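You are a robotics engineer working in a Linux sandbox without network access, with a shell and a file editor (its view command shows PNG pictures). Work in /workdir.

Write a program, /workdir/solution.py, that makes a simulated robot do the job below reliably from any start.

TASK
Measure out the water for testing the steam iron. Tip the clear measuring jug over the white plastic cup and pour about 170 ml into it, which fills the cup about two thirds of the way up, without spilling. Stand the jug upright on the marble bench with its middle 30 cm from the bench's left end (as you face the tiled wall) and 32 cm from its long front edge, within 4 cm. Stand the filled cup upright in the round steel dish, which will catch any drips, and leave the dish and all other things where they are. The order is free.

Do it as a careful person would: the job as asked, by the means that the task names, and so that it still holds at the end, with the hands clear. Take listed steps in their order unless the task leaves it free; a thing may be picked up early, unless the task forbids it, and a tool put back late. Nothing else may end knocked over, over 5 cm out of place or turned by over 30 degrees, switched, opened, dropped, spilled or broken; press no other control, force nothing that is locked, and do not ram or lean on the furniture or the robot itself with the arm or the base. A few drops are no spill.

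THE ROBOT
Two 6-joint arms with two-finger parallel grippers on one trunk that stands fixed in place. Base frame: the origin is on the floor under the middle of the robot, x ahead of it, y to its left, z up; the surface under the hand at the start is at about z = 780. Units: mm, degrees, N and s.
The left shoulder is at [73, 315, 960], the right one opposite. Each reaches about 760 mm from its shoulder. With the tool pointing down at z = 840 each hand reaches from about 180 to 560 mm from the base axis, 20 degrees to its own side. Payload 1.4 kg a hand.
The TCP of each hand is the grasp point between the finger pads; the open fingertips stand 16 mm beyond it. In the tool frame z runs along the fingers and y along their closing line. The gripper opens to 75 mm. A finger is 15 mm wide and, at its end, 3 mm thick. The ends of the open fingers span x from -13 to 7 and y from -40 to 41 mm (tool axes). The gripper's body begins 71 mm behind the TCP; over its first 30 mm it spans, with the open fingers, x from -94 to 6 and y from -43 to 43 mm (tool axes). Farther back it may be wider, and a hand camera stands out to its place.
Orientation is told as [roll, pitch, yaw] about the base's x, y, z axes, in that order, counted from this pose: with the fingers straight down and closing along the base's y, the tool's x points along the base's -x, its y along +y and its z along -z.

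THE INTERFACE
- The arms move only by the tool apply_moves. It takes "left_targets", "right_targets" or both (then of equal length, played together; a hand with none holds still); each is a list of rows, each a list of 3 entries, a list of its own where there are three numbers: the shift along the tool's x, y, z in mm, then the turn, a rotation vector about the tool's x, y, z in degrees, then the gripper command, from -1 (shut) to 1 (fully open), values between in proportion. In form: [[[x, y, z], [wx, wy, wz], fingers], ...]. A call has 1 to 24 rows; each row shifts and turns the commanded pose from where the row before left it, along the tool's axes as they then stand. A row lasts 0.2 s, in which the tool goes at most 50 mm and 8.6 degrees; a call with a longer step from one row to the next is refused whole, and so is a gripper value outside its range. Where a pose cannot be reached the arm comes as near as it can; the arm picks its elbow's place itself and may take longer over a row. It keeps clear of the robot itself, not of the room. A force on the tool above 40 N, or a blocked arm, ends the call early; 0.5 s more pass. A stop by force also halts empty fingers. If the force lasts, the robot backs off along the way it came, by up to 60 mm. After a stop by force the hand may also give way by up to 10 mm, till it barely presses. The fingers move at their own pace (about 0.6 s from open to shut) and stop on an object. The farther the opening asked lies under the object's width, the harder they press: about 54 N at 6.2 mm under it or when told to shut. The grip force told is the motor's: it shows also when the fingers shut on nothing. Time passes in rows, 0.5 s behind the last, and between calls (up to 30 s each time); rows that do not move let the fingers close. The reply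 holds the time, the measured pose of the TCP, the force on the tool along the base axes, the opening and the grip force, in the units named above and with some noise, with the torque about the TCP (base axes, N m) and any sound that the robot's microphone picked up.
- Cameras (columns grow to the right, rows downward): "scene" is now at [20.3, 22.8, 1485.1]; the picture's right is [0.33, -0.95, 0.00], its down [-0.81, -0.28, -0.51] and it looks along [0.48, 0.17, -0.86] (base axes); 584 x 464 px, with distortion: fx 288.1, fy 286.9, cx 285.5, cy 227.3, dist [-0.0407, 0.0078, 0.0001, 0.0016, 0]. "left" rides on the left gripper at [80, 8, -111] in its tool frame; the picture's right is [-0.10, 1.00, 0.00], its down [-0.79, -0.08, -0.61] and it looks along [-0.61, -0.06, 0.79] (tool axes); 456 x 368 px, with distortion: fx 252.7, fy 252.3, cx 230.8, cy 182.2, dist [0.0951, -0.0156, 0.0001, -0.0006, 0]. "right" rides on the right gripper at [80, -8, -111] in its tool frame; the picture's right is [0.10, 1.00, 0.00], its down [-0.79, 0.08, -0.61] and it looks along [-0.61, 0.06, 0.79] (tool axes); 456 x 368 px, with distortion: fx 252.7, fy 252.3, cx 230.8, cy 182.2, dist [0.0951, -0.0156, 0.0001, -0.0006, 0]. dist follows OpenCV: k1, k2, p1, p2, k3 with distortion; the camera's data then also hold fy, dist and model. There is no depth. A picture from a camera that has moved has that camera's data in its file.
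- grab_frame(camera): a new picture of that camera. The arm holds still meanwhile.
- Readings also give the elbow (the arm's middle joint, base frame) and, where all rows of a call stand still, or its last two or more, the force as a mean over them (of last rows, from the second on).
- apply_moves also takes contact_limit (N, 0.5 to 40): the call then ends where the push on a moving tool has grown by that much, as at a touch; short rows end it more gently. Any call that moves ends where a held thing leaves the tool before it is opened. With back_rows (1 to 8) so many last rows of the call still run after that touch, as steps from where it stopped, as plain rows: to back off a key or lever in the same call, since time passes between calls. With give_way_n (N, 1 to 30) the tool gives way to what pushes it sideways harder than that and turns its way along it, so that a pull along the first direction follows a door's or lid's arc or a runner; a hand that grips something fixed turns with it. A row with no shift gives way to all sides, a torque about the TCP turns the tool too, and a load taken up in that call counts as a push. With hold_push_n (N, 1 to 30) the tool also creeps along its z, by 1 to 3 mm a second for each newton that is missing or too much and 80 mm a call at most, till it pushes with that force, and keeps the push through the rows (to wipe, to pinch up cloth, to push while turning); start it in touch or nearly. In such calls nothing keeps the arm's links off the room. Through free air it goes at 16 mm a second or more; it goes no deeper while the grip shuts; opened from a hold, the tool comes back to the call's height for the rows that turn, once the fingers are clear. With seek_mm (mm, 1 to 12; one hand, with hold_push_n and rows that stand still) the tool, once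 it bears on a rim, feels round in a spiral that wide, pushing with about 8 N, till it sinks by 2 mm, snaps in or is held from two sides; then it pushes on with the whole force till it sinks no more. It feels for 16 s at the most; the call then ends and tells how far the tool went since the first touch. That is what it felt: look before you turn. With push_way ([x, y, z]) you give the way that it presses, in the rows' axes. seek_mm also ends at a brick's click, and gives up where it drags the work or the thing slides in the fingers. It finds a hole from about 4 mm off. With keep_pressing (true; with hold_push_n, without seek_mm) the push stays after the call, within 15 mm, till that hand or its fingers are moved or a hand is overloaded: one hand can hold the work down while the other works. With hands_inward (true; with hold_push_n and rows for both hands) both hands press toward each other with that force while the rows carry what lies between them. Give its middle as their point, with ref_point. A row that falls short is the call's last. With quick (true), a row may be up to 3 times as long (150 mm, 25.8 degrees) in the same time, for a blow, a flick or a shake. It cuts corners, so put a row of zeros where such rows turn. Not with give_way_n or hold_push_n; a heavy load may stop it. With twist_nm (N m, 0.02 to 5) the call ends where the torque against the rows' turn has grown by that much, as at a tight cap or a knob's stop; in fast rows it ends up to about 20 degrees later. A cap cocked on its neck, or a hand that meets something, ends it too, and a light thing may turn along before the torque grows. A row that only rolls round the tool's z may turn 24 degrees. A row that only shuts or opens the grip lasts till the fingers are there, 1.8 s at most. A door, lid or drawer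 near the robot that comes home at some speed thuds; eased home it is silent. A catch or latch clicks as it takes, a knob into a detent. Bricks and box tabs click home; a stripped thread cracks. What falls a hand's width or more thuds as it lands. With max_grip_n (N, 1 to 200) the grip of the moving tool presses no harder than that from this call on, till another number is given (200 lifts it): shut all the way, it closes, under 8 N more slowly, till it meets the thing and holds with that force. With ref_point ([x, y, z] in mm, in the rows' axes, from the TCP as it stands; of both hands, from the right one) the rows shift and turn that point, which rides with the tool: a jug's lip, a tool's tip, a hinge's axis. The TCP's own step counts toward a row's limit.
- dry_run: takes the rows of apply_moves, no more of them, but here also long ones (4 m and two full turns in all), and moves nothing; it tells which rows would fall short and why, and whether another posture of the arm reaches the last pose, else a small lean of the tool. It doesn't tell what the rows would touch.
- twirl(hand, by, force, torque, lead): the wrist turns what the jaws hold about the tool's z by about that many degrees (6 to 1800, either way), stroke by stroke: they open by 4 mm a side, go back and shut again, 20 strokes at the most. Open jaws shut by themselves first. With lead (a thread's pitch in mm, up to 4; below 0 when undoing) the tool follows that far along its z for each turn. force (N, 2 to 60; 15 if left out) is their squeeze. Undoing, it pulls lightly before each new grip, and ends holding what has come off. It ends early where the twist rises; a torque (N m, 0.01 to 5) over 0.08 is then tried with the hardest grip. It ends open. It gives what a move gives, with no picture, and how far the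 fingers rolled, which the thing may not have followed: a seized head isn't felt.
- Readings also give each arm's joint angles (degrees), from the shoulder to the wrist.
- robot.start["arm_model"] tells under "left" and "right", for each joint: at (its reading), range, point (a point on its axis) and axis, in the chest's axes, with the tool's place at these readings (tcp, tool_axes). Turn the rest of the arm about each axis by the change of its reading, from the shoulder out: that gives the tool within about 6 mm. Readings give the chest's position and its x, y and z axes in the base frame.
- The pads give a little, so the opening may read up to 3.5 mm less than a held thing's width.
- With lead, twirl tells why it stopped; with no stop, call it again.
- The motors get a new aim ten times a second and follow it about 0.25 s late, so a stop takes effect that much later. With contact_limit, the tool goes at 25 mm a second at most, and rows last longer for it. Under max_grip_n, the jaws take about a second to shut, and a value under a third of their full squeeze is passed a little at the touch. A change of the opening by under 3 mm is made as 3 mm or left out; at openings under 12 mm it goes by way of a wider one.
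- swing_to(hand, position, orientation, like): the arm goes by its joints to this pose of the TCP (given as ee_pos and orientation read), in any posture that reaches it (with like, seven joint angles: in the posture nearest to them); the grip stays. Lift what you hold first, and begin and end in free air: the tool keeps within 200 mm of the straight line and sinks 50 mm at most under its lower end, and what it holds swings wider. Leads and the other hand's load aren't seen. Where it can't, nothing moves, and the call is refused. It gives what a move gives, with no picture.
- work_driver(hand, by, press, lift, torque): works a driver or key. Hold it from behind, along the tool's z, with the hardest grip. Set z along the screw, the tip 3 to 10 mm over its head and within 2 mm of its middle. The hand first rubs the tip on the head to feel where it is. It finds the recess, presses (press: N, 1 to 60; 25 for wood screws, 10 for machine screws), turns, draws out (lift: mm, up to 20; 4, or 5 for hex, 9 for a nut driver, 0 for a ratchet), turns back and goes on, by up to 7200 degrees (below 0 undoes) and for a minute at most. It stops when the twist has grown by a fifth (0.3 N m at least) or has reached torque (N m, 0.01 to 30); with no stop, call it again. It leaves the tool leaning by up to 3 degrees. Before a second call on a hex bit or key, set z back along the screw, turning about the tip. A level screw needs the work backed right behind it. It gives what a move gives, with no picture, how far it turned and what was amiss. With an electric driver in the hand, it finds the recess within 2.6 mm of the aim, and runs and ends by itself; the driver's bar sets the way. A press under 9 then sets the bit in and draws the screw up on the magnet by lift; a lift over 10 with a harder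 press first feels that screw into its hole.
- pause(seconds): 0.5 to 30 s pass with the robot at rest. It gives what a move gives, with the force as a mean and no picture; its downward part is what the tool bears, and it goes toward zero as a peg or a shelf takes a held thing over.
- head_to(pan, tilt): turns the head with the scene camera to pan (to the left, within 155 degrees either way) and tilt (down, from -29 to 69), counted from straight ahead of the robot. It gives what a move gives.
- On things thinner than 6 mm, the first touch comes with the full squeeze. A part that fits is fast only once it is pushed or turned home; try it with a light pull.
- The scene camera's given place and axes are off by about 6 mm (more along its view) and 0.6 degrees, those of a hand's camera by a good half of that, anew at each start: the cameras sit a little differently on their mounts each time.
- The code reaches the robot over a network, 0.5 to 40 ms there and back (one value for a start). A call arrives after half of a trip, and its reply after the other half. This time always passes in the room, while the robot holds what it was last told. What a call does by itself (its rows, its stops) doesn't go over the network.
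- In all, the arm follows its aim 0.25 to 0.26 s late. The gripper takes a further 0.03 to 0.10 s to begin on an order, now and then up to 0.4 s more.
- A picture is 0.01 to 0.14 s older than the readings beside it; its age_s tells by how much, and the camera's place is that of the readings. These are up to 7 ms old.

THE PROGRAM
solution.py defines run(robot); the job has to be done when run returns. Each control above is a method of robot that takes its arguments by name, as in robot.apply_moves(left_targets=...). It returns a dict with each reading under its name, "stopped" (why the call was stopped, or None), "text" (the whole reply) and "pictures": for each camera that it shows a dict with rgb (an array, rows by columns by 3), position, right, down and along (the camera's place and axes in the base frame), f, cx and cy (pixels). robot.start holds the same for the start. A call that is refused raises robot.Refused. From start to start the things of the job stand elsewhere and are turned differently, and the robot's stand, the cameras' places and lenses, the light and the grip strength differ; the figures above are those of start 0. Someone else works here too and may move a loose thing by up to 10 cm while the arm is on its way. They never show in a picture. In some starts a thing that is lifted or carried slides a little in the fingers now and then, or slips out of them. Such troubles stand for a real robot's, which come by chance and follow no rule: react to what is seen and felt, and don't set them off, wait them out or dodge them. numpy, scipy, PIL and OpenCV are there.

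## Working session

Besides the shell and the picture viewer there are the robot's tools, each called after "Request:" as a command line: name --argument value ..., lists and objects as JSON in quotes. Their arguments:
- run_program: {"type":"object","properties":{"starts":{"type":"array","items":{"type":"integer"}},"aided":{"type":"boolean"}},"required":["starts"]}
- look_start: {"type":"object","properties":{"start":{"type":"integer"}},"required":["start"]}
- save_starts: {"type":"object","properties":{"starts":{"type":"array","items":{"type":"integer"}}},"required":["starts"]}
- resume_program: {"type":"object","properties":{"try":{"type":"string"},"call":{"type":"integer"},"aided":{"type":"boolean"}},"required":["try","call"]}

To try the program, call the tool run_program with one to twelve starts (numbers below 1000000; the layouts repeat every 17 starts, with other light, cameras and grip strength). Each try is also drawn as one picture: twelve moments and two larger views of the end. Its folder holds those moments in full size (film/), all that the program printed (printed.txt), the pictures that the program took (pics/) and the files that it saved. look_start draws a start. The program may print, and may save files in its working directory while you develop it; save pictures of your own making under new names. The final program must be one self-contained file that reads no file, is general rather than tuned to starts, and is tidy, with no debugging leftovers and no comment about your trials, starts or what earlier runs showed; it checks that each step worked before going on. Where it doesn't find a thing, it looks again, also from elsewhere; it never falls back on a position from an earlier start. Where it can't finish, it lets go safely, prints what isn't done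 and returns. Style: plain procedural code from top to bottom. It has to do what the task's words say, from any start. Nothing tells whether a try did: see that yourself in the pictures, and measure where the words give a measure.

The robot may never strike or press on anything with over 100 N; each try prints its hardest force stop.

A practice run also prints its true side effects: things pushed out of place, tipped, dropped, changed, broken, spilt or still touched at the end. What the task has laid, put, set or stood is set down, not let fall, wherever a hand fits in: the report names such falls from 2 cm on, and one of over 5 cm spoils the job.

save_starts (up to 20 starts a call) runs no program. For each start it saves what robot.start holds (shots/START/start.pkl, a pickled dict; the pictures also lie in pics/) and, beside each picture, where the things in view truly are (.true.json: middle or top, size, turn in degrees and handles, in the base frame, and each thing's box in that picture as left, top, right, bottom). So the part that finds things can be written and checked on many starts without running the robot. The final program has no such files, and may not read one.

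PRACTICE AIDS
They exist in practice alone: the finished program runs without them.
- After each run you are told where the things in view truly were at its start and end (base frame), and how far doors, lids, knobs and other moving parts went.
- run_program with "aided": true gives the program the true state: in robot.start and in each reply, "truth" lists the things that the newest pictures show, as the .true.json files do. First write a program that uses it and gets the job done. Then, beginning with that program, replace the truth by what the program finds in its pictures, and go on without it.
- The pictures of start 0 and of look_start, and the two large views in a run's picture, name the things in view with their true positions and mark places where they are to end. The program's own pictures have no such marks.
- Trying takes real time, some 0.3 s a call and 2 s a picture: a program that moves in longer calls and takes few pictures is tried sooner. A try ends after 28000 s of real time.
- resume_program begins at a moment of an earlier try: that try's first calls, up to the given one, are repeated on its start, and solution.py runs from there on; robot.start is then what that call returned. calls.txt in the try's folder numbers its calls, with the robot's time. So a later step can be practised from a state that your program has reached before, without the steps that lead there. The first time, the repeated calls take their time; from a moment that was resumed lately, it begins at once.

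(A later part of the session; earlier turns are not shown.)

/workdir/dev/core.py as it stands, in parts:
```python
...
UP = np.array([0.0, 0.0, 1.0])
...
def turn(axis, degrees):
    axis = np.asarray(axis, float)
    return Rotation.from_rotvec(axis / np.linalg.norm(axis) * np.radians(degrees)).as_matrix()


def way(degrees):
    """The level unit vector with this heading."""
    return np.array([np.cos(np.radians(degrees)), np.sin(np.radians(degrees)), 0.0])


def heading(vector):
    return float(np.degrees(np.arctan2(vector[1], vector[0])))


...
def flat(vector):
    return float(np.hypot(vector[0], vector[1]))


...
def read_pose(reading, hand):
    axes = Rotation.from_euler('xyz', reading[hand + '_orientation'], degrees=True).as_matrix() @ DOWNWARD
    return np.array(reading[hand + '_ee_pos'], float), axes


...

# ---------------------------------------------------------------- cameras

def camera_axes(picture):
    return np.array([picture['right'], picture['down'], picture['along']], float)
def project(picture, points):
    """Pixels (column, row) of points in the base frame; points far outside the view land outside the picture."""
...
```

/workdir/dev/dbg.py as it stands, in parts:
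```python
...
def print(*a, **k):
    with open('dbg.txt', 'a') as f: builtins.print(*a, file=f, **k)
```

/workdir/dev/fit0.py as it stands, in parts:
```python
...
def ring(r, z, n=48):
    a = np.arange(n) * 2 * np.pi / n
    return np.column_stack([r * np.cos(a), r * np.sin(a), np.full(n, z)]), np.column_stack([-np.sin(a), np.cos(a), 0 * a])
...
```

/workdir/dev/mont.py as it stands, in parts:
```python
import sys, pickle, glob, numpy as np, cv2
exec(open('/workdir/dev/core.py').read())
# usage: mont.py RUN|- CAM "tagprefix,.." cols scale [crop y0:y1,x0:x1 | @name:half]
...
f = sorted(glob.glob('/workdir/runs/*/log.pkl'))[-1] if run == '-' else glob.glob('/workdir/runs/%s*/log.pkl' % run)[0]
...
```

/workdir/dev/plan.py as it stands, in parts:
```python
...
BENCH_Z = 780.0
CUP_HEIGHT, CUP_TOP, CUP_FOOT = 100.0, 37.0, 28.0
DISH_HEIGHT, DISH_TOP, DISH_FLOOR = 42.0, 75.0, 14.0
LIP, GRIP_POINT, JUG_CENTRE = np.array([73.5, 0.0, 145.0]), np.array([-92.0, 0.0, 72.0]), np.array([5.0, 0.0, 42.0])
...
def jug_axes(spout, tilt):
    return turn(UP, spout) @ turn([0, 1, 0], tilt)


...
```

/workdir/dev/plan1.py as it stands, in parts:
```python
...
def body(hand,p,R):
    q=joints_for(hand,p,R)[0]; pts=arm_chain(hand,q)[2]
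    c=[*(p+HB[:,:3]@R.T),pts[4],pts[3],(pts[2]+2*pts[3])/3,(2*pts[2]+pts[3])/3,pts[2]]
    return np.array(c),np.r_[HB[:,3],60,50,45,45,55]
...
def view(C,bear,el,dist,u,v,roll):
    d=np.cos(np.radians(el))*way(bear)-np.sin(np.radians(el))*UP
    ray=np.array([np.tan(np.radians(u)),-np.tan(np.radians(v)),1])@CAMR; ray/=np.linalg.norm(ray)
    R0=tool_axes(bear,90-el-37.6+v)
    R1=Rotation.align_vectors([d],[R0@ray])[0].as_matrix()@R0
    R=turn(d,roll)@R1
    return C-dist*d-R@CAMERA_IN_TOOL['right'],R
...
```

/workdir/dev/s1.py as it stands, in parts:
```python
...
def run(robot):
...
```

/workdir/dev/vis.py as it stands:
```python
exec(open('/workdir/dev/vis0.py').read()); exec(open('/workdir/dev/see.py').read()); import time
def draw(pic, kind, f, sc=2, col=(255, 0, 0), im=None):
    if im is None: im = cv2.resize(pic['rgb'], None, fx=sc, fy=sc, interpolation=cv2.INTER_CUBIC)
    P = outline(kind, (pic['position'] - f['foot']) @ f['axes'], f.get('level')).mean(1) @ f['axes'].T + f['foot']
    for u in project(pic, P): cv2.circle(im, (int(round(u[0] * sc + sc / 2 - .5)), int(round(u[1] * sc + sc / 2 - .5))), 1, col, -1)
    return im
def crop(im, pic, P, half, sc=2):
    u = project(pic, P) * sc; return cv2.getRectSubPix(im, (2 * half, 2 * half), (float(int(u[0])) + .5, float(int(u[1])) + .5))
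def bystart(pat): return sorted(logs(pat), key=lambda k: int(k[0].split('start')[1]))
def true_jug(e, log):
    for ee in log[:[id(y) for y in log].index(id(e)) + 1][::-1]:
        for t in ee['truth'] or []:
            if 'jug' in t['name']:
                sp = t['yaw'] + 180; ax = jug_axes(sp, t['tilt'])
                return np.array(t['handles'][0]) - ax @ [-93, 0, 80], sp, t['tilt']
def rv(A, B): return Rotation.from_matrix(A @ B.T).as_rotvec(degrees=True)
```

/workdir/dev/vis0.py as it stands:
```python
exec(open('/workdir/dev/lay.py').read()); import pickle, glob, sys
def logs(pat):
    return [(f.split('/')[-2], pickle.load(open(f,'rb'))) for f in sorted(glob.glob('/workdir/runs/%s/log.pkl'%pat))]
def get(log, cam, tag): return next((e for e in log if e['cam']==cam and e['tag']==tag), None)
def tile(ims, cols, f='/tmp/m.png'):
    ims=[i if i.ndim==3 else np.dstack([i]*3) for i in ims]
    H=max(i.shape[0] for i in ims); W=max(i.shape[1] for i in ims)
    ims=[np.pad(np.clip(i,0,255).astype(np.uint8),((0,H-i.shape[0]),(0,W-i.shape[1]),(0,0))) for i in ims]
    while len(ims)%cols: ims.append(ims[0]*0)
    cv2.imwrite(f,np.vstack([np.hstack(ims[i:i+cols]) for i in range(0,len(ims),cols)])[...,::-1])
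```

View /tmp/m.png

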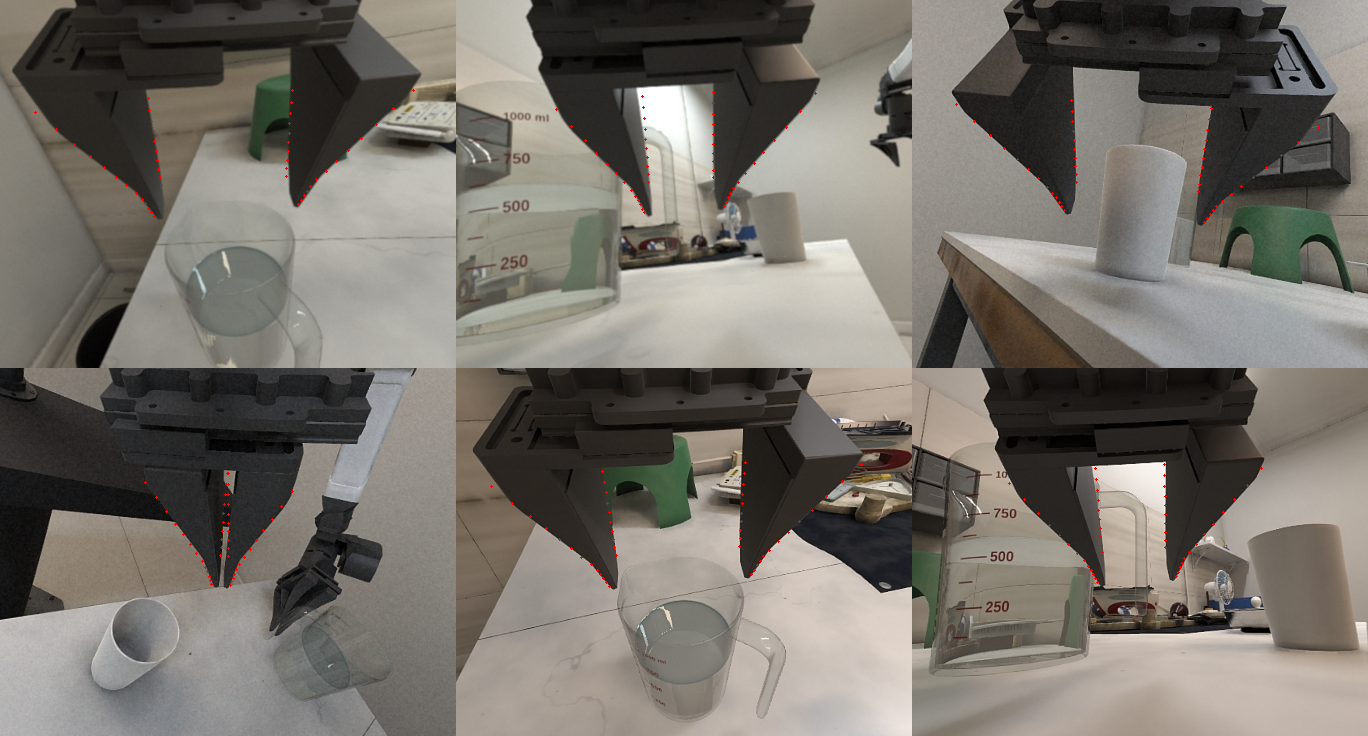

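```bash
cd /workdir; cat > dev/see.py <<'EOF'


# ---------------------------------------------------------------- seeing

JUG_FOOT, JUG_TOP, JUG_WALL, JUG_FLOOR = 47.4, 59.0, 1.1, 4.0
SPOUT_REACH, SPOUT_WIDTH, USUAL_LEVEL = 13.0, 16.5, 80.0
HANDLE_LINE = np.array([[-60, 125], [-68, 125], [-76.4, 125], [-83, 123.7], [-88.4, 120], [-92.1, 114.5]]
                       + [[-93.4 + 0.2 * k, 108 - 9.2 * k] for k in range(10)])
HANDLE_THICK, HANDLE_WIDE, HANDLE_ROUND = 4.6, 10.0, 3.0
# Corners of a finger (from its inner face) and of the gripper's body, in the tool's axes.
FINGER = np.array([[8.2, 25.0, -62.0], [3.7, 7.0, -4.0], [3.7, 3.7, 17.0], [-14.2, 1.0, 14.0], [-34.0, -1.3, -38.0], [5.0, 0.0, -70.0], [5.0, 27.0, -70.0]])
GRIPPER_BODY = np.array([[x, y, z] for x, z in ((10.0, -66.0), (30.0, -85.0)) for y in (-45.0, 45.0)])


def study(picture):
    """Adds maps to a picture: its lightness, its tint toward teal, and the direction of its edges, from blurred to sharp."""
    logs = np.log(cv2.GaussianBlur(picture['rgb'].astype(np.float32), (0, 0), 0.7) + 12.0)
    gx, gy = cv2.Sobel(logs, -1, 1, 0) / 8.0, cv2.Sobel(logs, -1, 0, 1) / 8.0
    xx, xy, yy = (gx * gx).mean(axis=2), (gx * gy).mean(axis=2), (gy * gy).mean(axis=2)
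    usual = xx + yy + cv2.GaussianBlur(xx + yy, (0, 0), 2.0) + 15.0 * np.percentile(xx + yy, 25) + 0.004 ** 2
    edges = np.dstack([1.5 * (yy - xx) / usual, -3.0 * xy / usual, np.ones_like(usual)])
    return dict(picture, edges=[cv2.GaussianBlur(edges, (0, 0), blur) for blur in (3.0, 1.6, 0.6)],
                light=logs.mean(axis=2), teal=logs[..., 1:].mean(axis=2) - logs[..., 0])


def sample(image, pixels, outside=0.0):
    pixels = pixels.astype(np.float32)
    return cv2.remap(image, pixels[..., 0], pixels[..., 1], cv2.INTER_LINEAR, borderValue=(outside,) * 4)


def circle(radius, height, first=0.0, last=360.0, count=36):
    angles = np.radians(np.linspace(first, last, count + 1))
    return np.column_stack([radius * np.cos(angles), radius * np.sin(angles), height + 0.0 * angles])


def pieces_of(curves):
    return np.concatenate([np.stack([curve[:-1], curve[1:]], axis=1) for curve in curves])


def flanks(foot, top, height, eye, count):
    """The two sides of a tapered vessel as the eye sees them, and the near arc of its foot."""
    spread = np.degrees(np.arccos(np.clip((foot + (top - foot) * eye[2] / height) / flat(eye), -1.0, 1.0)))
    first, last = heading(eye) - spread, heading(eye) + spread
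    sides = [np.linspace(foot * way(angle), top * way(angle) + height * UP, count + 1) for angle in (first, last)]
    return sides + [circle(foot, 0.5, first, last, count)]


def jug_radius(height):
    return JUG_FOOT + (JUG_TOP - JUG_FOOT) * height / LIP[2]


# Each outline is a list of curves in the thing's own axes, as seen from an eye given in those axes.

def cup_outline(eye):
    return [circle(CUP_TOP - 0.8, CUP_HEIGHT)] + flanks(CUP_FOOT, CUP_TOP, CUP_HEIGHT - 3.0, eye, 10)


def dish_outline(eye):
    return [circle(DISH_TOP - 1.0, DISH_HEIGHT - 3.5), circle(63.5, DISH_FLOOR, heading(eye) + 80.0, heading(eye) + 280.0, 20)]


def body_outline(eye):
    return [circle(JUG_TOP, LIP[2], count=60)] + flanks(JUG_FOOT, JUG_TOP, LIP[2], eye, 16)


def jug_outline(eye):
    spout = SPOUT_REACH * np.exp(-(np.linspace(-180.0, 180.0, 61) / SPOUT_WIDTH) ** 2)
    centre = np.insert(HANDLE_LINE, 1, 0.0, axis=1)
    along = np.gradient(centre, axis=0)
    outward, normal = [v / np.linalg.norm(v, axis=1, keepdims=True) for v in (np.cross(along, [0.0, 1.0, 0.0]), np.cross(along, eye - centre))]
    offset = (HANDLE_ROUND * normal + (HANDLE_THICK - HANDLE_ROUND) * np.sign(np.sum(normal * outward, axis=1, keepdims=True)) * outward
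              + (HANDLE_WIDE - HANDLE_ROUND) * np.sign(normal * [0.0, 1.0, 0.0]))
    return [circle(JUG_TOP + spout, LIP[2], -180.0, 180.0, 60), centre + offset, centre - offset] + body_outline(eye)[1:]


def agreement(picture, pieces, sharpness):
    """How well placed pieces of outline lie along the picture's edges, from -1 to 1, and the share of them that is in view."""
    ends = project(picture, pieces)
    dx, dy = np.moveaxis(ends[..., 1, :] - ends[..., 0, :], -1, 0)
    edges = sample(picture['edges'][sharpness], ends.mean(axis=-2))
    along = (edges[..., 0] * (dx * dx - dy * dy) + edges[..., 1] * 2.0 * dx * dy) / (dx * dx + dy * dy + 1e-9)
    return along.mean(axis=1), edges[..., 2].mean(axis=1)


def fit(picture, outline, foot, axes, spread, level=None, rounds=18, count=240):
    """The pose near the given one at which an outline lies best on the picture's edges, found by narrowing random tries.

    spread holds what may be expected of the shifts (mm) and turns (degrees) in the base frame, and of the jug's water level.
    """
    random, middle = np.random.default_rng(0), np.array([0.0, 0.0, 60.0])
    mean, scatter = np.zeros(7), np.eye(7)
    for step in range(rounds + 1):
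        tries = np.vstack([mean, random.multivariate_normal(mean, scatter, count * (step < rounds))])
        changes = tries * spread
        turned = Rotation.from_rotvec(changes[:, 3:6], degrees=True).as_matrix() @ axes
        feet = foot + axes @ middle + changes[:, :3] - turned @ middle
        water = [circle(jug_radius(level + changes[0, 6]) - JUG_WALL, level)] if level else []
        pieces = pieces_of(outline((picture['position'] - feet[0]) @ turned[0]) + water)
        pieces = pieces @ turned.transpose(0, 2, 1)[:, None] + feet[:, None, None]
        if level:
            pieces[:, 1 - len(water[0]):] += (turned[:, :, 2] * changes[:, 6:])[:, None, None]
        scores, shown = agreement(picture, pieces, min(3 * step // rounds, 2))
        best = tries[np.argsort(0.002 * np.sum(tries ** 2, axis=1) - scores)[:count // 8]]
        mean, scatter = best.mean(axis=0), 0.3 * scatter + 0.7 * (best - mean).T @ (best - mean) / len(best)
    return {'foot': feet[0], 'axes': turned[0], 'level': level and level + changes[0, 6], 'score': scores[0] / max(shown[0], 0.55)}


def best_of(fits):
    return max(fits, key=lambda found: found['score'])


def fit_handle(picture, body):
    """The fit of the whole jug, from a fit of its round body and a search for its handle and spout."""
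    turns = [body['axes'] @ turn(UP, angle) for angle in range(0, 360, 3)]
    pieces = [pieces_of(jug_outline((picture['position'] - body['foot']) @ axes)) @ axes.T + body['foot'] for axes in turns]
    scores = agreement(picture, np.array(pieces), 1)[0]
    peaks = [k for k in np.argsort(-scores) if scores[k] >= max(scores[k - 1], scores[(k + 1) % len(scores)])]
    return best_of([fit(picture, jug_outline, body['foot'], turns[k], [3, 3, 3, 1.5, 1.5, 3, 2], body['level'], 12, 160) for k in peaks[:3]])


def hand_picture(arm):
    """A picture of the hand's camera. Open fingers tell where the camera truly sits; the gripper's own edges are blotted out."""
    hand = arm['hand']
    reply = arm['robot'].grab_frame(camera=hand)
    return hand_view(reply['pictures'][hand], read_pose(arm['reading'], hand), arm['reading'][hand + '_width'])


def hand_view(picture, pose, width):
    picture = study(picture)
    fingers = [(FINGER + [0.0, width / 2.0, 0.0]) * [1.0, side, 1.0] for side in (1.0, -1.0)]
    if width > 30.0:
        edges = [np.linspace(finger[k], finger[k + 1], 9) for finger in fingers for k in (0, 1, 3)]
        found = fit(picture, lambda eye: edges, *pose, [2.5, 2.5, 2.5, 0, 0, 0, 0], None, 12, 160)
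        if found['score'] > 0.45:
            picture['position'] = picture['position'] + pose[0] - found['foot']
        picture['fingers'] = found['score'], (found['foot'] - pose[0]) @ pose[1]
    free = np.ones(picture['light'].shape, np.float32)
    for corners in fingers + [GRIPPER_BODY]:
        cv2.fillConvexPoly(free, cv2.convexHull(project(picture, pose[0] + corners @ pose[1].T).astype(np.int32)), 0.0)
    picture['edges'] = [edges * cv2.erode(free, np.ones((7, 7)))[..., None] for edges in picture['edges']]
    return picture


def find_bench(picture):
    """The bench's front left corner and the heading of its depth, where two long edges of the light top meet; None if unsure."""
    cell, half = 5.0, 260
    x, y = np.meshgrid(*[cell * np.arange(-half, half + 1)] * 2, indexing='ij')
    plan = sample(picture['light'], project(picture, np.dstack([x, y, np.full(x.shape, BENCH_Z)])), np.nan)
    brightest, best, bench = np.nanpercentile(plan, 95), 0.5, None
    for depth in np.arange(-80.0, 80.1, 1.0):
        turned = cv2.warpAffine(plan, cv2.getRotationMatrix2D((half, half), -depth, 1.0), plan.shape, borderValue=np.nan)
        light = np.clip((turned - brightest + 1.1) / 0.4, 0.0, 1.0)
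        front = np.clip((np.roll(turned, -1, 0) - np.roll(turned, 1, 0)) / 0.25, -1.0, 1.0) * np.roll(light, -2, 0)
        end = np.clip((np.roll(turned, 1, 1) - np.roll(turned, -1, 1)) / 0.25, -1.0, 1.0) * np.roll(light, 2, 1)
        front = cv2.blur(np.nan_to_num(front), (160, 1), anchor=(159, 0), borderType=cv2.BORDER_CONSTANT)
        end = cv2.blur(np.nan_to_num(end), (1, 140), anchor=(0, 0), borderType=cv2.BORDER_CONSTANT)
        scores = (np.maximum(front, 0.0) * np.maximum(end, 0.0))[half:]
        ahead, aside = np.unravel_index(np.argmax(scores), scores.shape)
        if scores[ahead, aside] > best:
            best, bench = scores[ahead, aside], (cell * (ahead * way(depth) + (aside - half) * way(depth + 90.0)) + BENCH_Z * UP, depth)
    return bench


def likeness(picture, name, feet, turned):
    """From 0 to 1: whether the jug's water, the inside of the cup or the wall of the dish is as dark and tinted as it should be."""
    part, beside, light, teal = {
        'jug': (circle(40.0, USUAL_LEVEL), circle(72.0, USUAL_LEVEL), -0.27, 0.04),
        'cup': (circle(34.0, 78.0, 130.0, 230.0), np.vstack([circle(48.0, CUP_HEIGHT, 70.0, 290.0), circle(42.0, 0.0, -110.0, 110.0)]), -0.27, -0.06),
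        'dish': (circle(69.0, 26.0, 100.0, 260.0), circle(50.0, DISH_FLOOR), -0.8, -0.08)}[name]
    part, beside = [project(picture, ring[::2] @ turned.transpose(0, 2, 1) + feet[:, None]) for ring in (part, beside)]
    shares = [(np.median(sample(picture[kind], part), axis=1) - np.percentile(sample(picture[kind], beside), rank, axis=1)) / usual
              for kind, rank, usual in (('light', 70, light), ('teal', 50, teal))]
    return np.prod(np.interp(shares, [0.0, 0.5, 1.8, 2.6], [0.0, 1.0, 1.0, 0.0]), axis=0)


def scan(picture, name, places):
    """The best fit of the jug, the cup or the dish standing at one of these places; None if it isn't seen there."""
    outline, level, enough = {'jug': (body_outline, USUAL_LEVEL, 0.35), 'cup': (cup_outline, None, 0.36), 'dish': (dish_outline, None, 0.5)}[name]
    eyes = picture['position'] - places
    turned = Rotation.from_euler('z', np.arctan2(eyes[:, 1], eyes[:, 0])[:, None]).as_matrix()
    alike = likeness(picture, name, places, turned)
    kept = np.argsort(-alike)[:1500]
    pieces = pieces_of(outline(np.array([np.median(np.hypot(eyes[kept, 0], eyes[kept, 1])), 0.0, eyes[0, 2]])))
    scores = alike[kept] * agreement(picture, pieces @ turned[kept].transpose(0, 2, 1)[:, None] + places[kept, None, None], 1)[0]
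    fits = []
    for _ in range(3):
        best = kept[np.argmax(scores)]
        found = fit(picture, outline, places[best], turned[best], [5, 5, 1.5, 0, 0, 0, 8], level, 9, 120)
        fits.append(dict(found, score=found['score'] * likeness(picture, name, found['foot'][None], turned[best][None])[0]))
        scores[np.linalg.norm(places[kept] - places[best], axis=1) < 25.0] = -1.0
    return best_of(fits) if best_of(fits)['score'] > enough else None
EOF
python3 - <<'EOF'
s=open('/workdir/dev/vis.py').read()
s=s.replace("P = outline(kind, (pic['position'] - f['foot']) @ f['axes'], f.get('level')).mean(1)","P = pieces_of(kind((pic['position'] - f['foot']) @ f['axes']) + ([circle(jug_radius(f['level']) - JUG_WALL, f['level'])] if f.get('level') else [])).mean(1)")
s+='''
def hv(e):
    r = e['arms'][e['cam']]['r']; return hand_view(e['pic'], read_pose(r, e['cam']), r[e['cam'] + '_width'])
'''
open('/workdir/dev/vis.py','w').write(s)
EOF
cat > /tmp/b.py <<'EOF'
exec(open('/workdir/dev/vis.py').read())
ims=[]
for k,log in bystart('03[34]*'):
    e=get(log,'left','over'); p=hv(e); foot,sp,_=true_jug(e,log); t=time.time()
    b=fit(p,body_outline,foot,np.eye(3),[13,13,10,3,3,0,5],82.,21,400); f=fit_handle(p,b)
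    print(k,'over  %.2f %.2f'%(b['score'],f['score']),f['foot']+70*f['axes'][:,2]-foot-70*UP,rv(f['axes'],jug_axes(sp,0)),'%.1f'%f['level'],'%.1fs'%(time.time()-t),p['fingers'])
    lev=f['level']; ax0=jug_axes(heading(f['axes'][:,0]),0); g=dict(foot=foot,axes=ax0)
    for tag,spread in (('pre80',[10,10,10,3,3,3,0]),('pre38',[4,4,4,1.5,1.5,2,0])):
        e=get(log,'left',tag); p=hv(e); t=time.time()
        g=fit(p,jug_outline,g['foot'],g['axes'],spread,lev,21,400); A=jug_axes(sp,0)
        bad=[fit(p,jug_outline,g['foot']+60*way(a),g['axes'],spread,lev,21,200) for a in (0,90,180,270)]
        print('    ',tag,'%.2f'%g['score'],(g['foot']+g['axes']@GRIP_POINT-foot-A@GRIP_POINT)@A,rv(g['axes'],A)@A,'%.1fs'%(time.time()-t),'%.2f'%p['fingers'][0],p['fingers'][1],'bad',['%.2f/%.0f'%(x['score'],flat(x['foot']-g['foot'])) for x in bad])
        im=draw(p,jug_outline,g,1); im[p['edges'][2][...,2]<.5]//=2; ims.append(im[::-1,::-1])
tile(ims[:12],4)
EOF
python3 /tmp/b.py
```

```text
034_start17 over  0.54 0.55 [ 8.3 -8.4  3.3] [-3.8 -2.5  4.5] 80.3 1.2s (np.float64(0.7828192927176291), array([-0.7, -2.2, -2.2]))
     pre80 0.39 [ 8.3  4.6 12.9] [-3.6  0.3 -0.5] 2.1s 0.76 [-1.6 -2.1 -1.4] bad ['0.25/68', '0.25/45', '0.27/52', '0.16/69']
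     pre38 0.41 [ 2.5  4.5 10.5] [-3.8 -0.6 -0.9] 2.1s 0.76 [-1.3 -2.3 -1.5] bad ['0.23/69', '0.11/60', '0.14/61', '0.12/64']
034_start18 over  0.61 0.62 [16.8 -5.4 16.2] [-1.1 -4.8  4.9] 82.8 1.1s (np.float64(0.7567397402786186), array([-1.7, -0.1,  1.3]))
     pre80 0.36 [-5.3  5.1 11.7] [ 0.6 -3.8  1.8] 2.1s 0.78 [-1.8 -0.5  2.3] bad ['0.28/66', '0.17/58', '0.22/46', '0.23/64']
     pre38 0.37 [-8.2  2.7 21.8] [-2.3 -2.6 -0.3] 2.3s 0.74 [-1.5 -0.   1.5] bad ['0.17/63', '0.09/61', '0.21/62', '0.16/57']
034_start19 over  0.63 0.65 [-3.4 -0.3  1.2] [-0.   1.9 -2.8] 83.8 1.2s (np.float64(0.7582779685278002), array([ 1.9,  1.3, -1.1]))
     pre80 0.47 [ 0.1  4.9 -1.7] [ 0.9 -1.3 -1.3] 2.3s 0.73 [0.3 1.3 2.8] bad ['0.47/0', '0.17/39', '0.18/50', '0.16/40']
     pre38 0.41 [-0.2  9.9 -0.1] [ 1.2 -0.6 -4.9] 2.1s 0.79 [1.  1.2 2.2] bad ['0.21/63', '0.15/66', '0.16/56', '0.10/47']
034_start20 over  0.52 0.54 [10.5  5.1 11.5] [-0.3 -3.4  4.8] 82.4 1.1s (np.float64(0.7879121046764394), array([ 2.8, -3.2, -0.8]))
     pre80 0.45 [ 1.6 10.1  7.2] [-2.2 -3.3  0. ] 2.1s 0.80 [ 3.  -3.2 -1. ] bad ['0.28/72', '0.19/55', '0.19/60', '0.19/41']
     pre38 0.36 [0.7 9.5 8.4] [-1.2 -3.6 -1.1] 2.1s 0.79 [ 2.5 -3.5  0.3] bad ['0.16/63', '0.09/52', '0.10/60', '0.16/69']
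034_start21 over  0.49 0.46 [2.  6.4 2.5] [ 1.9 -0.9  0.4] 80.8 1.1s (np.float64(0.7873967732641644), array([ 2. , -2.5, -0.6]))
     pre80 0.39 [1.8 7.3 4.5] [-1.   2.6  1.4] 2.2s 0.74 [ 1.4 -3.4  1.2] bad ['0.14/61', '0.29/56', '0.18/49', '0.17/61']
     pre38 0.28 [-0.5  4.   5.5] [-2.2  3.4  0.5] 2.4s 0.66 [ 3.1 -2.6 -2.9] bad ['0.10/60', '0.10/58', '0.08/60', '0.09/61']
033_start22 over  0.54 0.54 [ 1.9 -1.9  5.2] [-1.  -1.1 -0.4] 82.8 1.1s (np.float64(0.8288731494307419), array([ 1.4,  1.9, -4.5]))
     pre80 0.43 [-1.2  8.3  3.7] [-1.7 -0.4 -2.9] 2.1s 0.71 [ 0.9  1.  -2.5] bad ['0.25/52', '0.19/49', '0.26/42', '0.21/49']
     pre38 0.31 [-0.9  7.4  2.4] [-2.8 -0.4 -3.8] 2.2s 0.74 [ 2.   1.4 -6.2] bad ['0.13/61', '0.10/62', '0.10/60', '0.10/59']
034_start23 over  0.52 0.49 [ 5.5 -1.5  7.6] [ 0.6 -2.4 -1.5] 82.5 1.1s (np.float64(0.8190753725053682), array([-0.4,  1.6,  1.3]))
     pre80 0.42 [ 0.3 -3.3  5.4] [ 1.4  6.1 -1.5] 2.2s 0.73 [-1.5  1.5  2.2] bad ['0.19/60', '0.21/67', '0.12/63', '0.21/44']
     pre38 0.43 [ 1.9 -2.5  3.4] [ 0.9  4.  -0.7] 2.0s 0.74 [-0.9  1.7  1.6] bad ['0.16/62', '0.13/63', '0.07/58', '0.19/63']
034_start24 over  0.57 0.53 [4.4 1.1 6.9] [-0.8 -1.3  1.5] 82.7 1.1s (np.float64(0.7573575070856395), array([-2.4, -2.1,  0.6]))
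     pre80 0.43 [ 2.1 11.2  8.1] [-2.2  2.6 -1.4] 2.1s 0.76 [-3.  -2.3  1.1] bad ['0.24/62', '0.23/53', '0.26/38', '0.16/64']
     pre38 0.31 [0.3 5.1 9.8] [-3.6  3.4 -0.4] 2.1s 0.74 [-2.1 -2.  -1.2] bad ['0.16/61', '0.12/63', '0.12/64', '0.09/60']
034_start25 over  0.52 0.52 [ 6.8 -3.   9.6] [ 0.6 -2.5  0.1] 82.9 1.1s (np.float64(0.8195344341115978), array([ 3.6, -0.2, -1.5]))
     pre80 0.44 [ 0.1 -4.5 13. ] [3.7 0.4 0.3] 2.1s 0.78 [ 3.  -0.4  0.7] bad ['0.35/38', '0.26/38', '0.29/36', '0.21/48']
     pre38 0.43 [-0.7 -9.1 12.1] [4.4 1.2 2.7] 2.3s 0.77 [ 2.9 -0.7  0.3] bad ['0.16/57', '0.10/59', '0.14/57', '0.11/59']
```

```bash
cd /workdir; sed -i 's/random, middle = np.random.default_rng(0), np.array/random, middle = RANDOM, np.array/; s/^HANDLE_THICK, /RANDOM = np.random.default_rng(0)\nHANDLE_THICK, /' dev/see.py; sed -i 's/pieces = pieces @ turned.transpose(0, 2, 1)\[:, None\] + feet\[:, None, None\]/pieces = (pieces.reshape(-1, 3) @ turned.transpose(0, 2, 1) + feet[:, None]).reshape(len(feet), -1, 2, 3)/' dev/see.py; cat > /tmp/b.py <<'EOF'
exec(open('/workdir/dev/vis.py').read())
import cProfile
k,log=bystart('03[34]*')[1]
e=get(log,'left','pre80'); p=hv(e); foot,sp,_=true_jug(e,log)
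cProfile.run("fit(p,jug_outline,foot,jug_axes(sp,0),[10,10,10,3,3,3,0],82.,21,400)",sort='tottime')
EOF
python3 /tmp/b.py | head -20; python3 -c "
import numpy; numpy.show_config()" | grep -i -E "name|version" | head; nproc; env | grep -i thread
```

```text
         15542 function calls in 0.609 seconds

   Ordered by: internal time

   ncalls  tottime  percall  cumtime  percall filename:lineno(function)
       22    0.325    0.015    0.346    0.016 <string>:207(project)
      286    0.095    0.000    0.095    0.000 {method 'reduce' of 'numpy.ufunc' objects}
        1    0.077    0.077    0.609    0.609 <string>:86(fit)
       22    0.039    0.002    0.506    0.023 <string>:77(agreement)
       22    0.019    0.001    0.019    0.001 {remap}
       66    0.013    0.000    0.013    0.000 _methods.py:98(_clip)
      176    0.008    0.000    0.008    0.000 shape_base.py:380(stack)
       88    0.004    0.000    0.099    0.001 _methods.py:117(_mean)
      154    0.002    0.000    0.004    0.000 function_base.py:26(linspace)
      330    0.002    0.000    0.002    0.000 {method 'astype' of 'numpy.ndarray' objects}
       22    0.002    0.000    0.002    0.000 _linalg.py:1689(svd)
       22    0.002    0.000    0.014    0.001 <string>:67(jug_outline)
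      374    0.001    0.000    0.002    0.000 numeric.py:1420(normalize_axis_tuple)
       88    0.001    0.000    0.004    0.000 <string>:32(circle)
       22    0.001    0.000    0.002    0.000 numeric.py:2373(isclose)
      "name": "gcc",
      "version": "14.2.1",
      "name": "cython",
      "version": "3.2.1",
      "name": "gcc",
      "version": "14.2.1",
      "name": "scipy-openblas",
      "version": "0.3.30",
      "name": "scipy-openblas",
      "version": "0.3.30",
2Exception ignored on flushing sys.stdout:
BrokenPipeError: [Errno 32] Broken pipe
numpy/__config__.py:155: UserWarning: Install `pyyaml` for better output
  warnings.warn("Install `pyyaml` for better output", stacklevel=1)
```

```bash
cd /workdir; python3 - <<'EOF'
s=open('dev/core.py').read()
i=s.index('\n\n# ---------------------------------------------------------------- cameras')
open('dev/oldcam.py','w').write(s[i:])
open('dev/core.py','w').write(s[:i])
s=open('dev/see.py').read()
i=s.index('def study('); j=s.index('def sample(')
s=s[:i]+'''def study(picture):
    """A picture without its distortion, as maps of lightness, of tint toward teal and of edge directions, from blurred to sharp."""
    lens = np.array([[picture['f'], 0.0, picture['cx']], [0.0, picture['fy'], picture['cy']], [0.0, 0.0, 1.0]])
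    maps = cv2.initUndistortRectifyMap(lens, np.array(picture['dist'], float), None, lens, picture['rgb'].shape[1::-1], cv2.CV_32FC1)
    logs = np.log(cv2.GaussianBlur(picture['rgb'].astype(np.float32), (0, 0), 0.6) + 12.0)
    inside = cv2.erode(cv2.remap(np.ones_like(logs[..., 0]), *maps, cv2.INTER_NEAREST), np.ones((3, 3)))
    logs = cv2.remap(logs, *maps, cv2.INTER_LINEAR, borderMode=cv2.BORDER_REPLICATE)
    gx, gy = cv2.Sobel(logs, -1, 1, 0) / 8.0, cv2.Sobel(logs, -1, 0, 1) / 8.0
    xx, xy, yy = (gx * gx).mean(axis=2), (gx * gy).mean(axis=2), (gy * gy).mean(axis=2)
    usual = xx + yy + cv2.GaussianBlur(xx + yy, (0, 0), 2.0) + 15.0 * np.percentile((xx + yy)[inside > 0], 25) + 0.004 ** 2
    edges = np.dstack([1.5 * (yy - xx) / usual, -3.0 * xy / usual, inside]) * inside[..., None]
    return {'position': np.array(picture['position'], float), 'lens': lens @ np.array([picture['right'], picture['down'], picture['along']]),
            'edges': [cv2.GaussianBlur(edges, (0, 0), blur) for blur in (3.0, 1.6, 0.6)],
            'light': logs.mean(axis=2), 'teal': logs[..., 1:].mean(axis=2) - logs[..., 0]}


def project(picture, points):
    """The pixels (column, row) of points in the base frame."""
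    points = np.asarray(points, np.float32)
    camera = np.column_stack([picture['lens'], -picture['lens'] @ picture['position']])
    return cv2.perspectiveTransform(points.reshape(-1, 1, 3), camera).reshape(*points.shape[:-1], 2)


'''+s[j:]
s=s.replace('''    pixels = pixels.astype(np.float32)
    return cv2.remap(image, pixels[..., 0], pixels[..., 1], cv2.INTER_LINEAR, borderValue=(outside,) * 4)''','''    return cv2.remap(image, pixels, None, cv2.INTER_LINEAR, borderValue=(outside,) * 4)''')
s=s.replace("ends.mean(axis=-2))","(ends[..., 0, :] + ends[..., 1, :]) / 2.0)")
open('dev/see.py','w').write(s)
s=open('dev/vis.py').read()
s+='''
_study = study
def study(pic):
    p = _study(pic); K = np.array([[pic['f'], 0.0, pic['cx']], [0.0, pic['fy'], pic['cy']], [0.0, 0.0, 1.0]])
    p['rgb'] = cv2.undistort(pic['rgb'], K, np.array(pic['dist'], float)); return p
'''
open('dev/vis.py','w').write(s)
s=open('dev/mont.py').read()
s=s.replace("exec(open('/workdir/dev/core.py').read())","exec(open('/workdir/dev/core.py').read()); exec(open('/workdir/dev/oldcam.py').read())")
open('dev/mont.py','w').write(s)
EOF
python3 /tmp/b.py | head -14
cat > /tmp/b.py <<'EOF'
exec(open('/workdir/dev/vis.py').read())
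for k,log in bystart('03[34]*'):
    e=get(log,'left','over'); p=hv(e); foot,sp,_=true_jug(e,log); t=time.time()
    b=fit(p,body_outline,foot,np.eye(3),[13,13,10,3,3,0,5],82.,21,400); f=fit_handle(p,b)
    lev=f['level']; ax0=jug_axes(heading(f['axes'][:,0]),0); A=jug_axes(sp,0); print(k)
    e=get(log,'left','pre80'); p=hv(e)
    for g in sorted([fit(p,jug_outline,foot,ax0,[10,10,10,3,3,3,0],lev,24,600) for _ in range(5)],key=lambda g:-g['score']):
        print('    %.3f'%g['score'],(g['foot']+g['axes']@GRIP_POINT-foot-A@GRIP_POINT)@A,rv(g['axes'],A)@A)
EOF
python3 /tmp/b.py
```

```text
         15080 function calls in 0.171 seconds

   Ordered by: internal time

   ncalls  tottime  percall  cumtime  percall filename:lineno(function)
        1    0.064    0.064    0.171    0.171 <string>:97(fit)
       22    0.042    0.002    0.082    0.004 <string>:88(agreement)
       22    0.017    0.001    0.017    0.001 {remap}
       22    0.012    0.001    0.012    0.001 {perspectiveTransform}
      202    0.006    0.000    0.006    0.000 {built-in method numpy.asarray}
      264    0.003    0.000    0.003    0.000 {method 'reduce' of 'numpy.ufunc' objects}
      154    0.002    0.000    0.004    0.000 function_base.py:26(linspace)
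       22    0.002    0.000    0.015    0.001 <string>:78(jug_outline)
       22    0.002    0.000    0.002    0.000 _linalg.py:1689(svd)
034_start17
    0.420 [7.8 5.3 8.8] [-4.  -0.3 -0.7]
    0.420 [7.8 5.3 8.8] [-4.  -0.3 -0.7]
    0.420 [7.8 5.3 8.8] [-4.  -0.3 -0.7]
    0.420 [7.8 5.3 8.8] [-4.  -0.3 -0.7]
    0.420 [7.8 5.3 8.8] [-4.  -0.3 -0.7]
034_start18
    0.424 [-6.1  4.8 19.7] [-4.5 -2.8 -0.1]
    0.424 [-6.1  4.8 19.7] [-4.5 -2.8 -0.1]
    0.424 [-6.1  4.9 19.7] [-4.5 -2.8 -0.1]
    0.417 [-6.3  2.5 19.7] [-4.5 -3.   1.1]
    0.412 [-6.3  6.1 21.3] [-1.1 -3.6  1.5]
034_start19
    0.471 [ 0.1  5.3 -1.9] [ 0.7 -1.4 -1.8]
    0.471 [ 0.1  5.3 -1.9] [ 0.7 -1.4 -1.8]
    0.471 [ 0.1  5.2 -1.9] [ 0.7 -1.4 -1.8]
    0.470 [ 0.1  5.2 -1.9] [ 0.7 -1.4 -1.8]
    0.470 [ 0.1  5.2 -1.9] [ 0.7 -1.4 -1.8]
034_start20
    0.452 [2.2 9.9 5.9] [-1.9 -4.   0. ]
    0.452 [2.2 9.9 5.9] [-1.9 -4.   0. ]
    0.452 [2.2 9.9 5.9] [-1.9 -4.   0. ]
    0.452 [2.2 9.9 5.9] [-1.9 -4.   0. ]
    0.452 [2.2 9.9 5.9] [-1.9 -4.   0. ]
034_start21
    0.393 [1.9 7.2 4.5] [-1.   2.6  1. ]
    0.393 [1.9 7.3 4.5] [-1.   2.6  0.9]
    0.392 [1.9 7.4 4.6] [-1.   2.7  0.8]
    0.392 [1.9 7.2 4.5] [-1.   2.6  0.9]
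    0.392 [1.9 7.1 4.5] [-1.   2.6  1. ]
033_start22
    0.405 [-1.3  7.9  3.8] [-1.9 -0.4 -2.9]
    0.404 [-1.1  6.   4.6] [-1.2  0.3 -2. ]
    0.403 [-1.2  7.2  4.3] [-1.3  0.1 -2.6]
    0.403 [-1.2  7.2  4.3] [-1.3  0.1 -2.6]
    0.401 [-1.1  6.6  4.6] [-1.2  0.3 -2.4]
034_start23
    0.417 [ 0.3 -2.7  5.1] [ 1.3  6.  -1.6]
    0.417 [ 0.3 -2.8  5.1] [ 1.3  6.  -1.6]
    0.416 [ 0.4 -2.7  5.1] [ 1.3  6.  -1.7]
    0.416 [ 0.3 -2.8  5.1] [ 1.2  6.  -1.6]
    0.416 [ 0.3 -2.8  5.1] [ 1.3  6.  -1.6]
034_start24
    0.449 [ 2.3 12.2  8.3] [-2.2  2.7 -2.1]
    0.449 [ 2.3 12.1  8.3] [-2.2  2.7 -2.1]
    0.448 [ 2.3 12.1  8.3] [-2.2  2.7 -2.1]
    0.448 [ 2.3 12.   8.3] [-2.2  2.7 -2. ]
    0.448 [ 2.3 12.1  8.3] [-2.2  2.7 -2.1]
034_start25
    0.435 [ 0.2 -0.1 13.1] [ 3.3  0.4 -2.8]
    0.435 [ 0.1 -0.9 13. ] [ 3.3  0.4 -2.3]
    0.435 [ 0.2  0.  13.1] [ 3.3  0.4 -2.9]
    0.435 [ 0.2  0.1 13.1] [ 3.3  0.4 -2.9]
    0.434 [ 0.2 -0.3 13. ] [ 3.3  0.4 -2.7]Exception ignored on flushing sys.stdout:
BrokenPipeError: [Errno 32] Broken pipe
```

```bash
cd /workdir; cat > /tmp/b.py <<'EOF'
exec(open('/workdir/dev/vis.py').read())
ims=[]
for k,log in bystart('03[34]*'):
    if k[-2:] not in ('17','23','18','25'): continue
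    e=get(log,'left','over'); p=hv(e); foot,sp,_=true_jug(e,log); t=time.time()
    b=fit(p,body_outline,foot,np.eye(3),[13,13,10,3,3,0,5],82.,21,400); f=fit_handle(p,b)
    lev=f['level']; ax0=jug_axes(heading(f['axes'][:,0]),0); A=jug_axes(sp,0)
    e=get(log,'left','pre80'); p=hv(e)
    g=best_of([fit(p,jug_outline,foot,ax0,[10,10,10,3,3,3,0],lev,24,600) for _ in range(2)])
    im=draw(p,jug_outline,g,3)[::-1,::-1]; x0=0 if k[-2:] in('17','18') else 1368-820
    ims.append(im[150:1050,x0:x0+820])
tile(ims,2)
EOF
python3 /tmp/b.py
```

```text
(no output)
```

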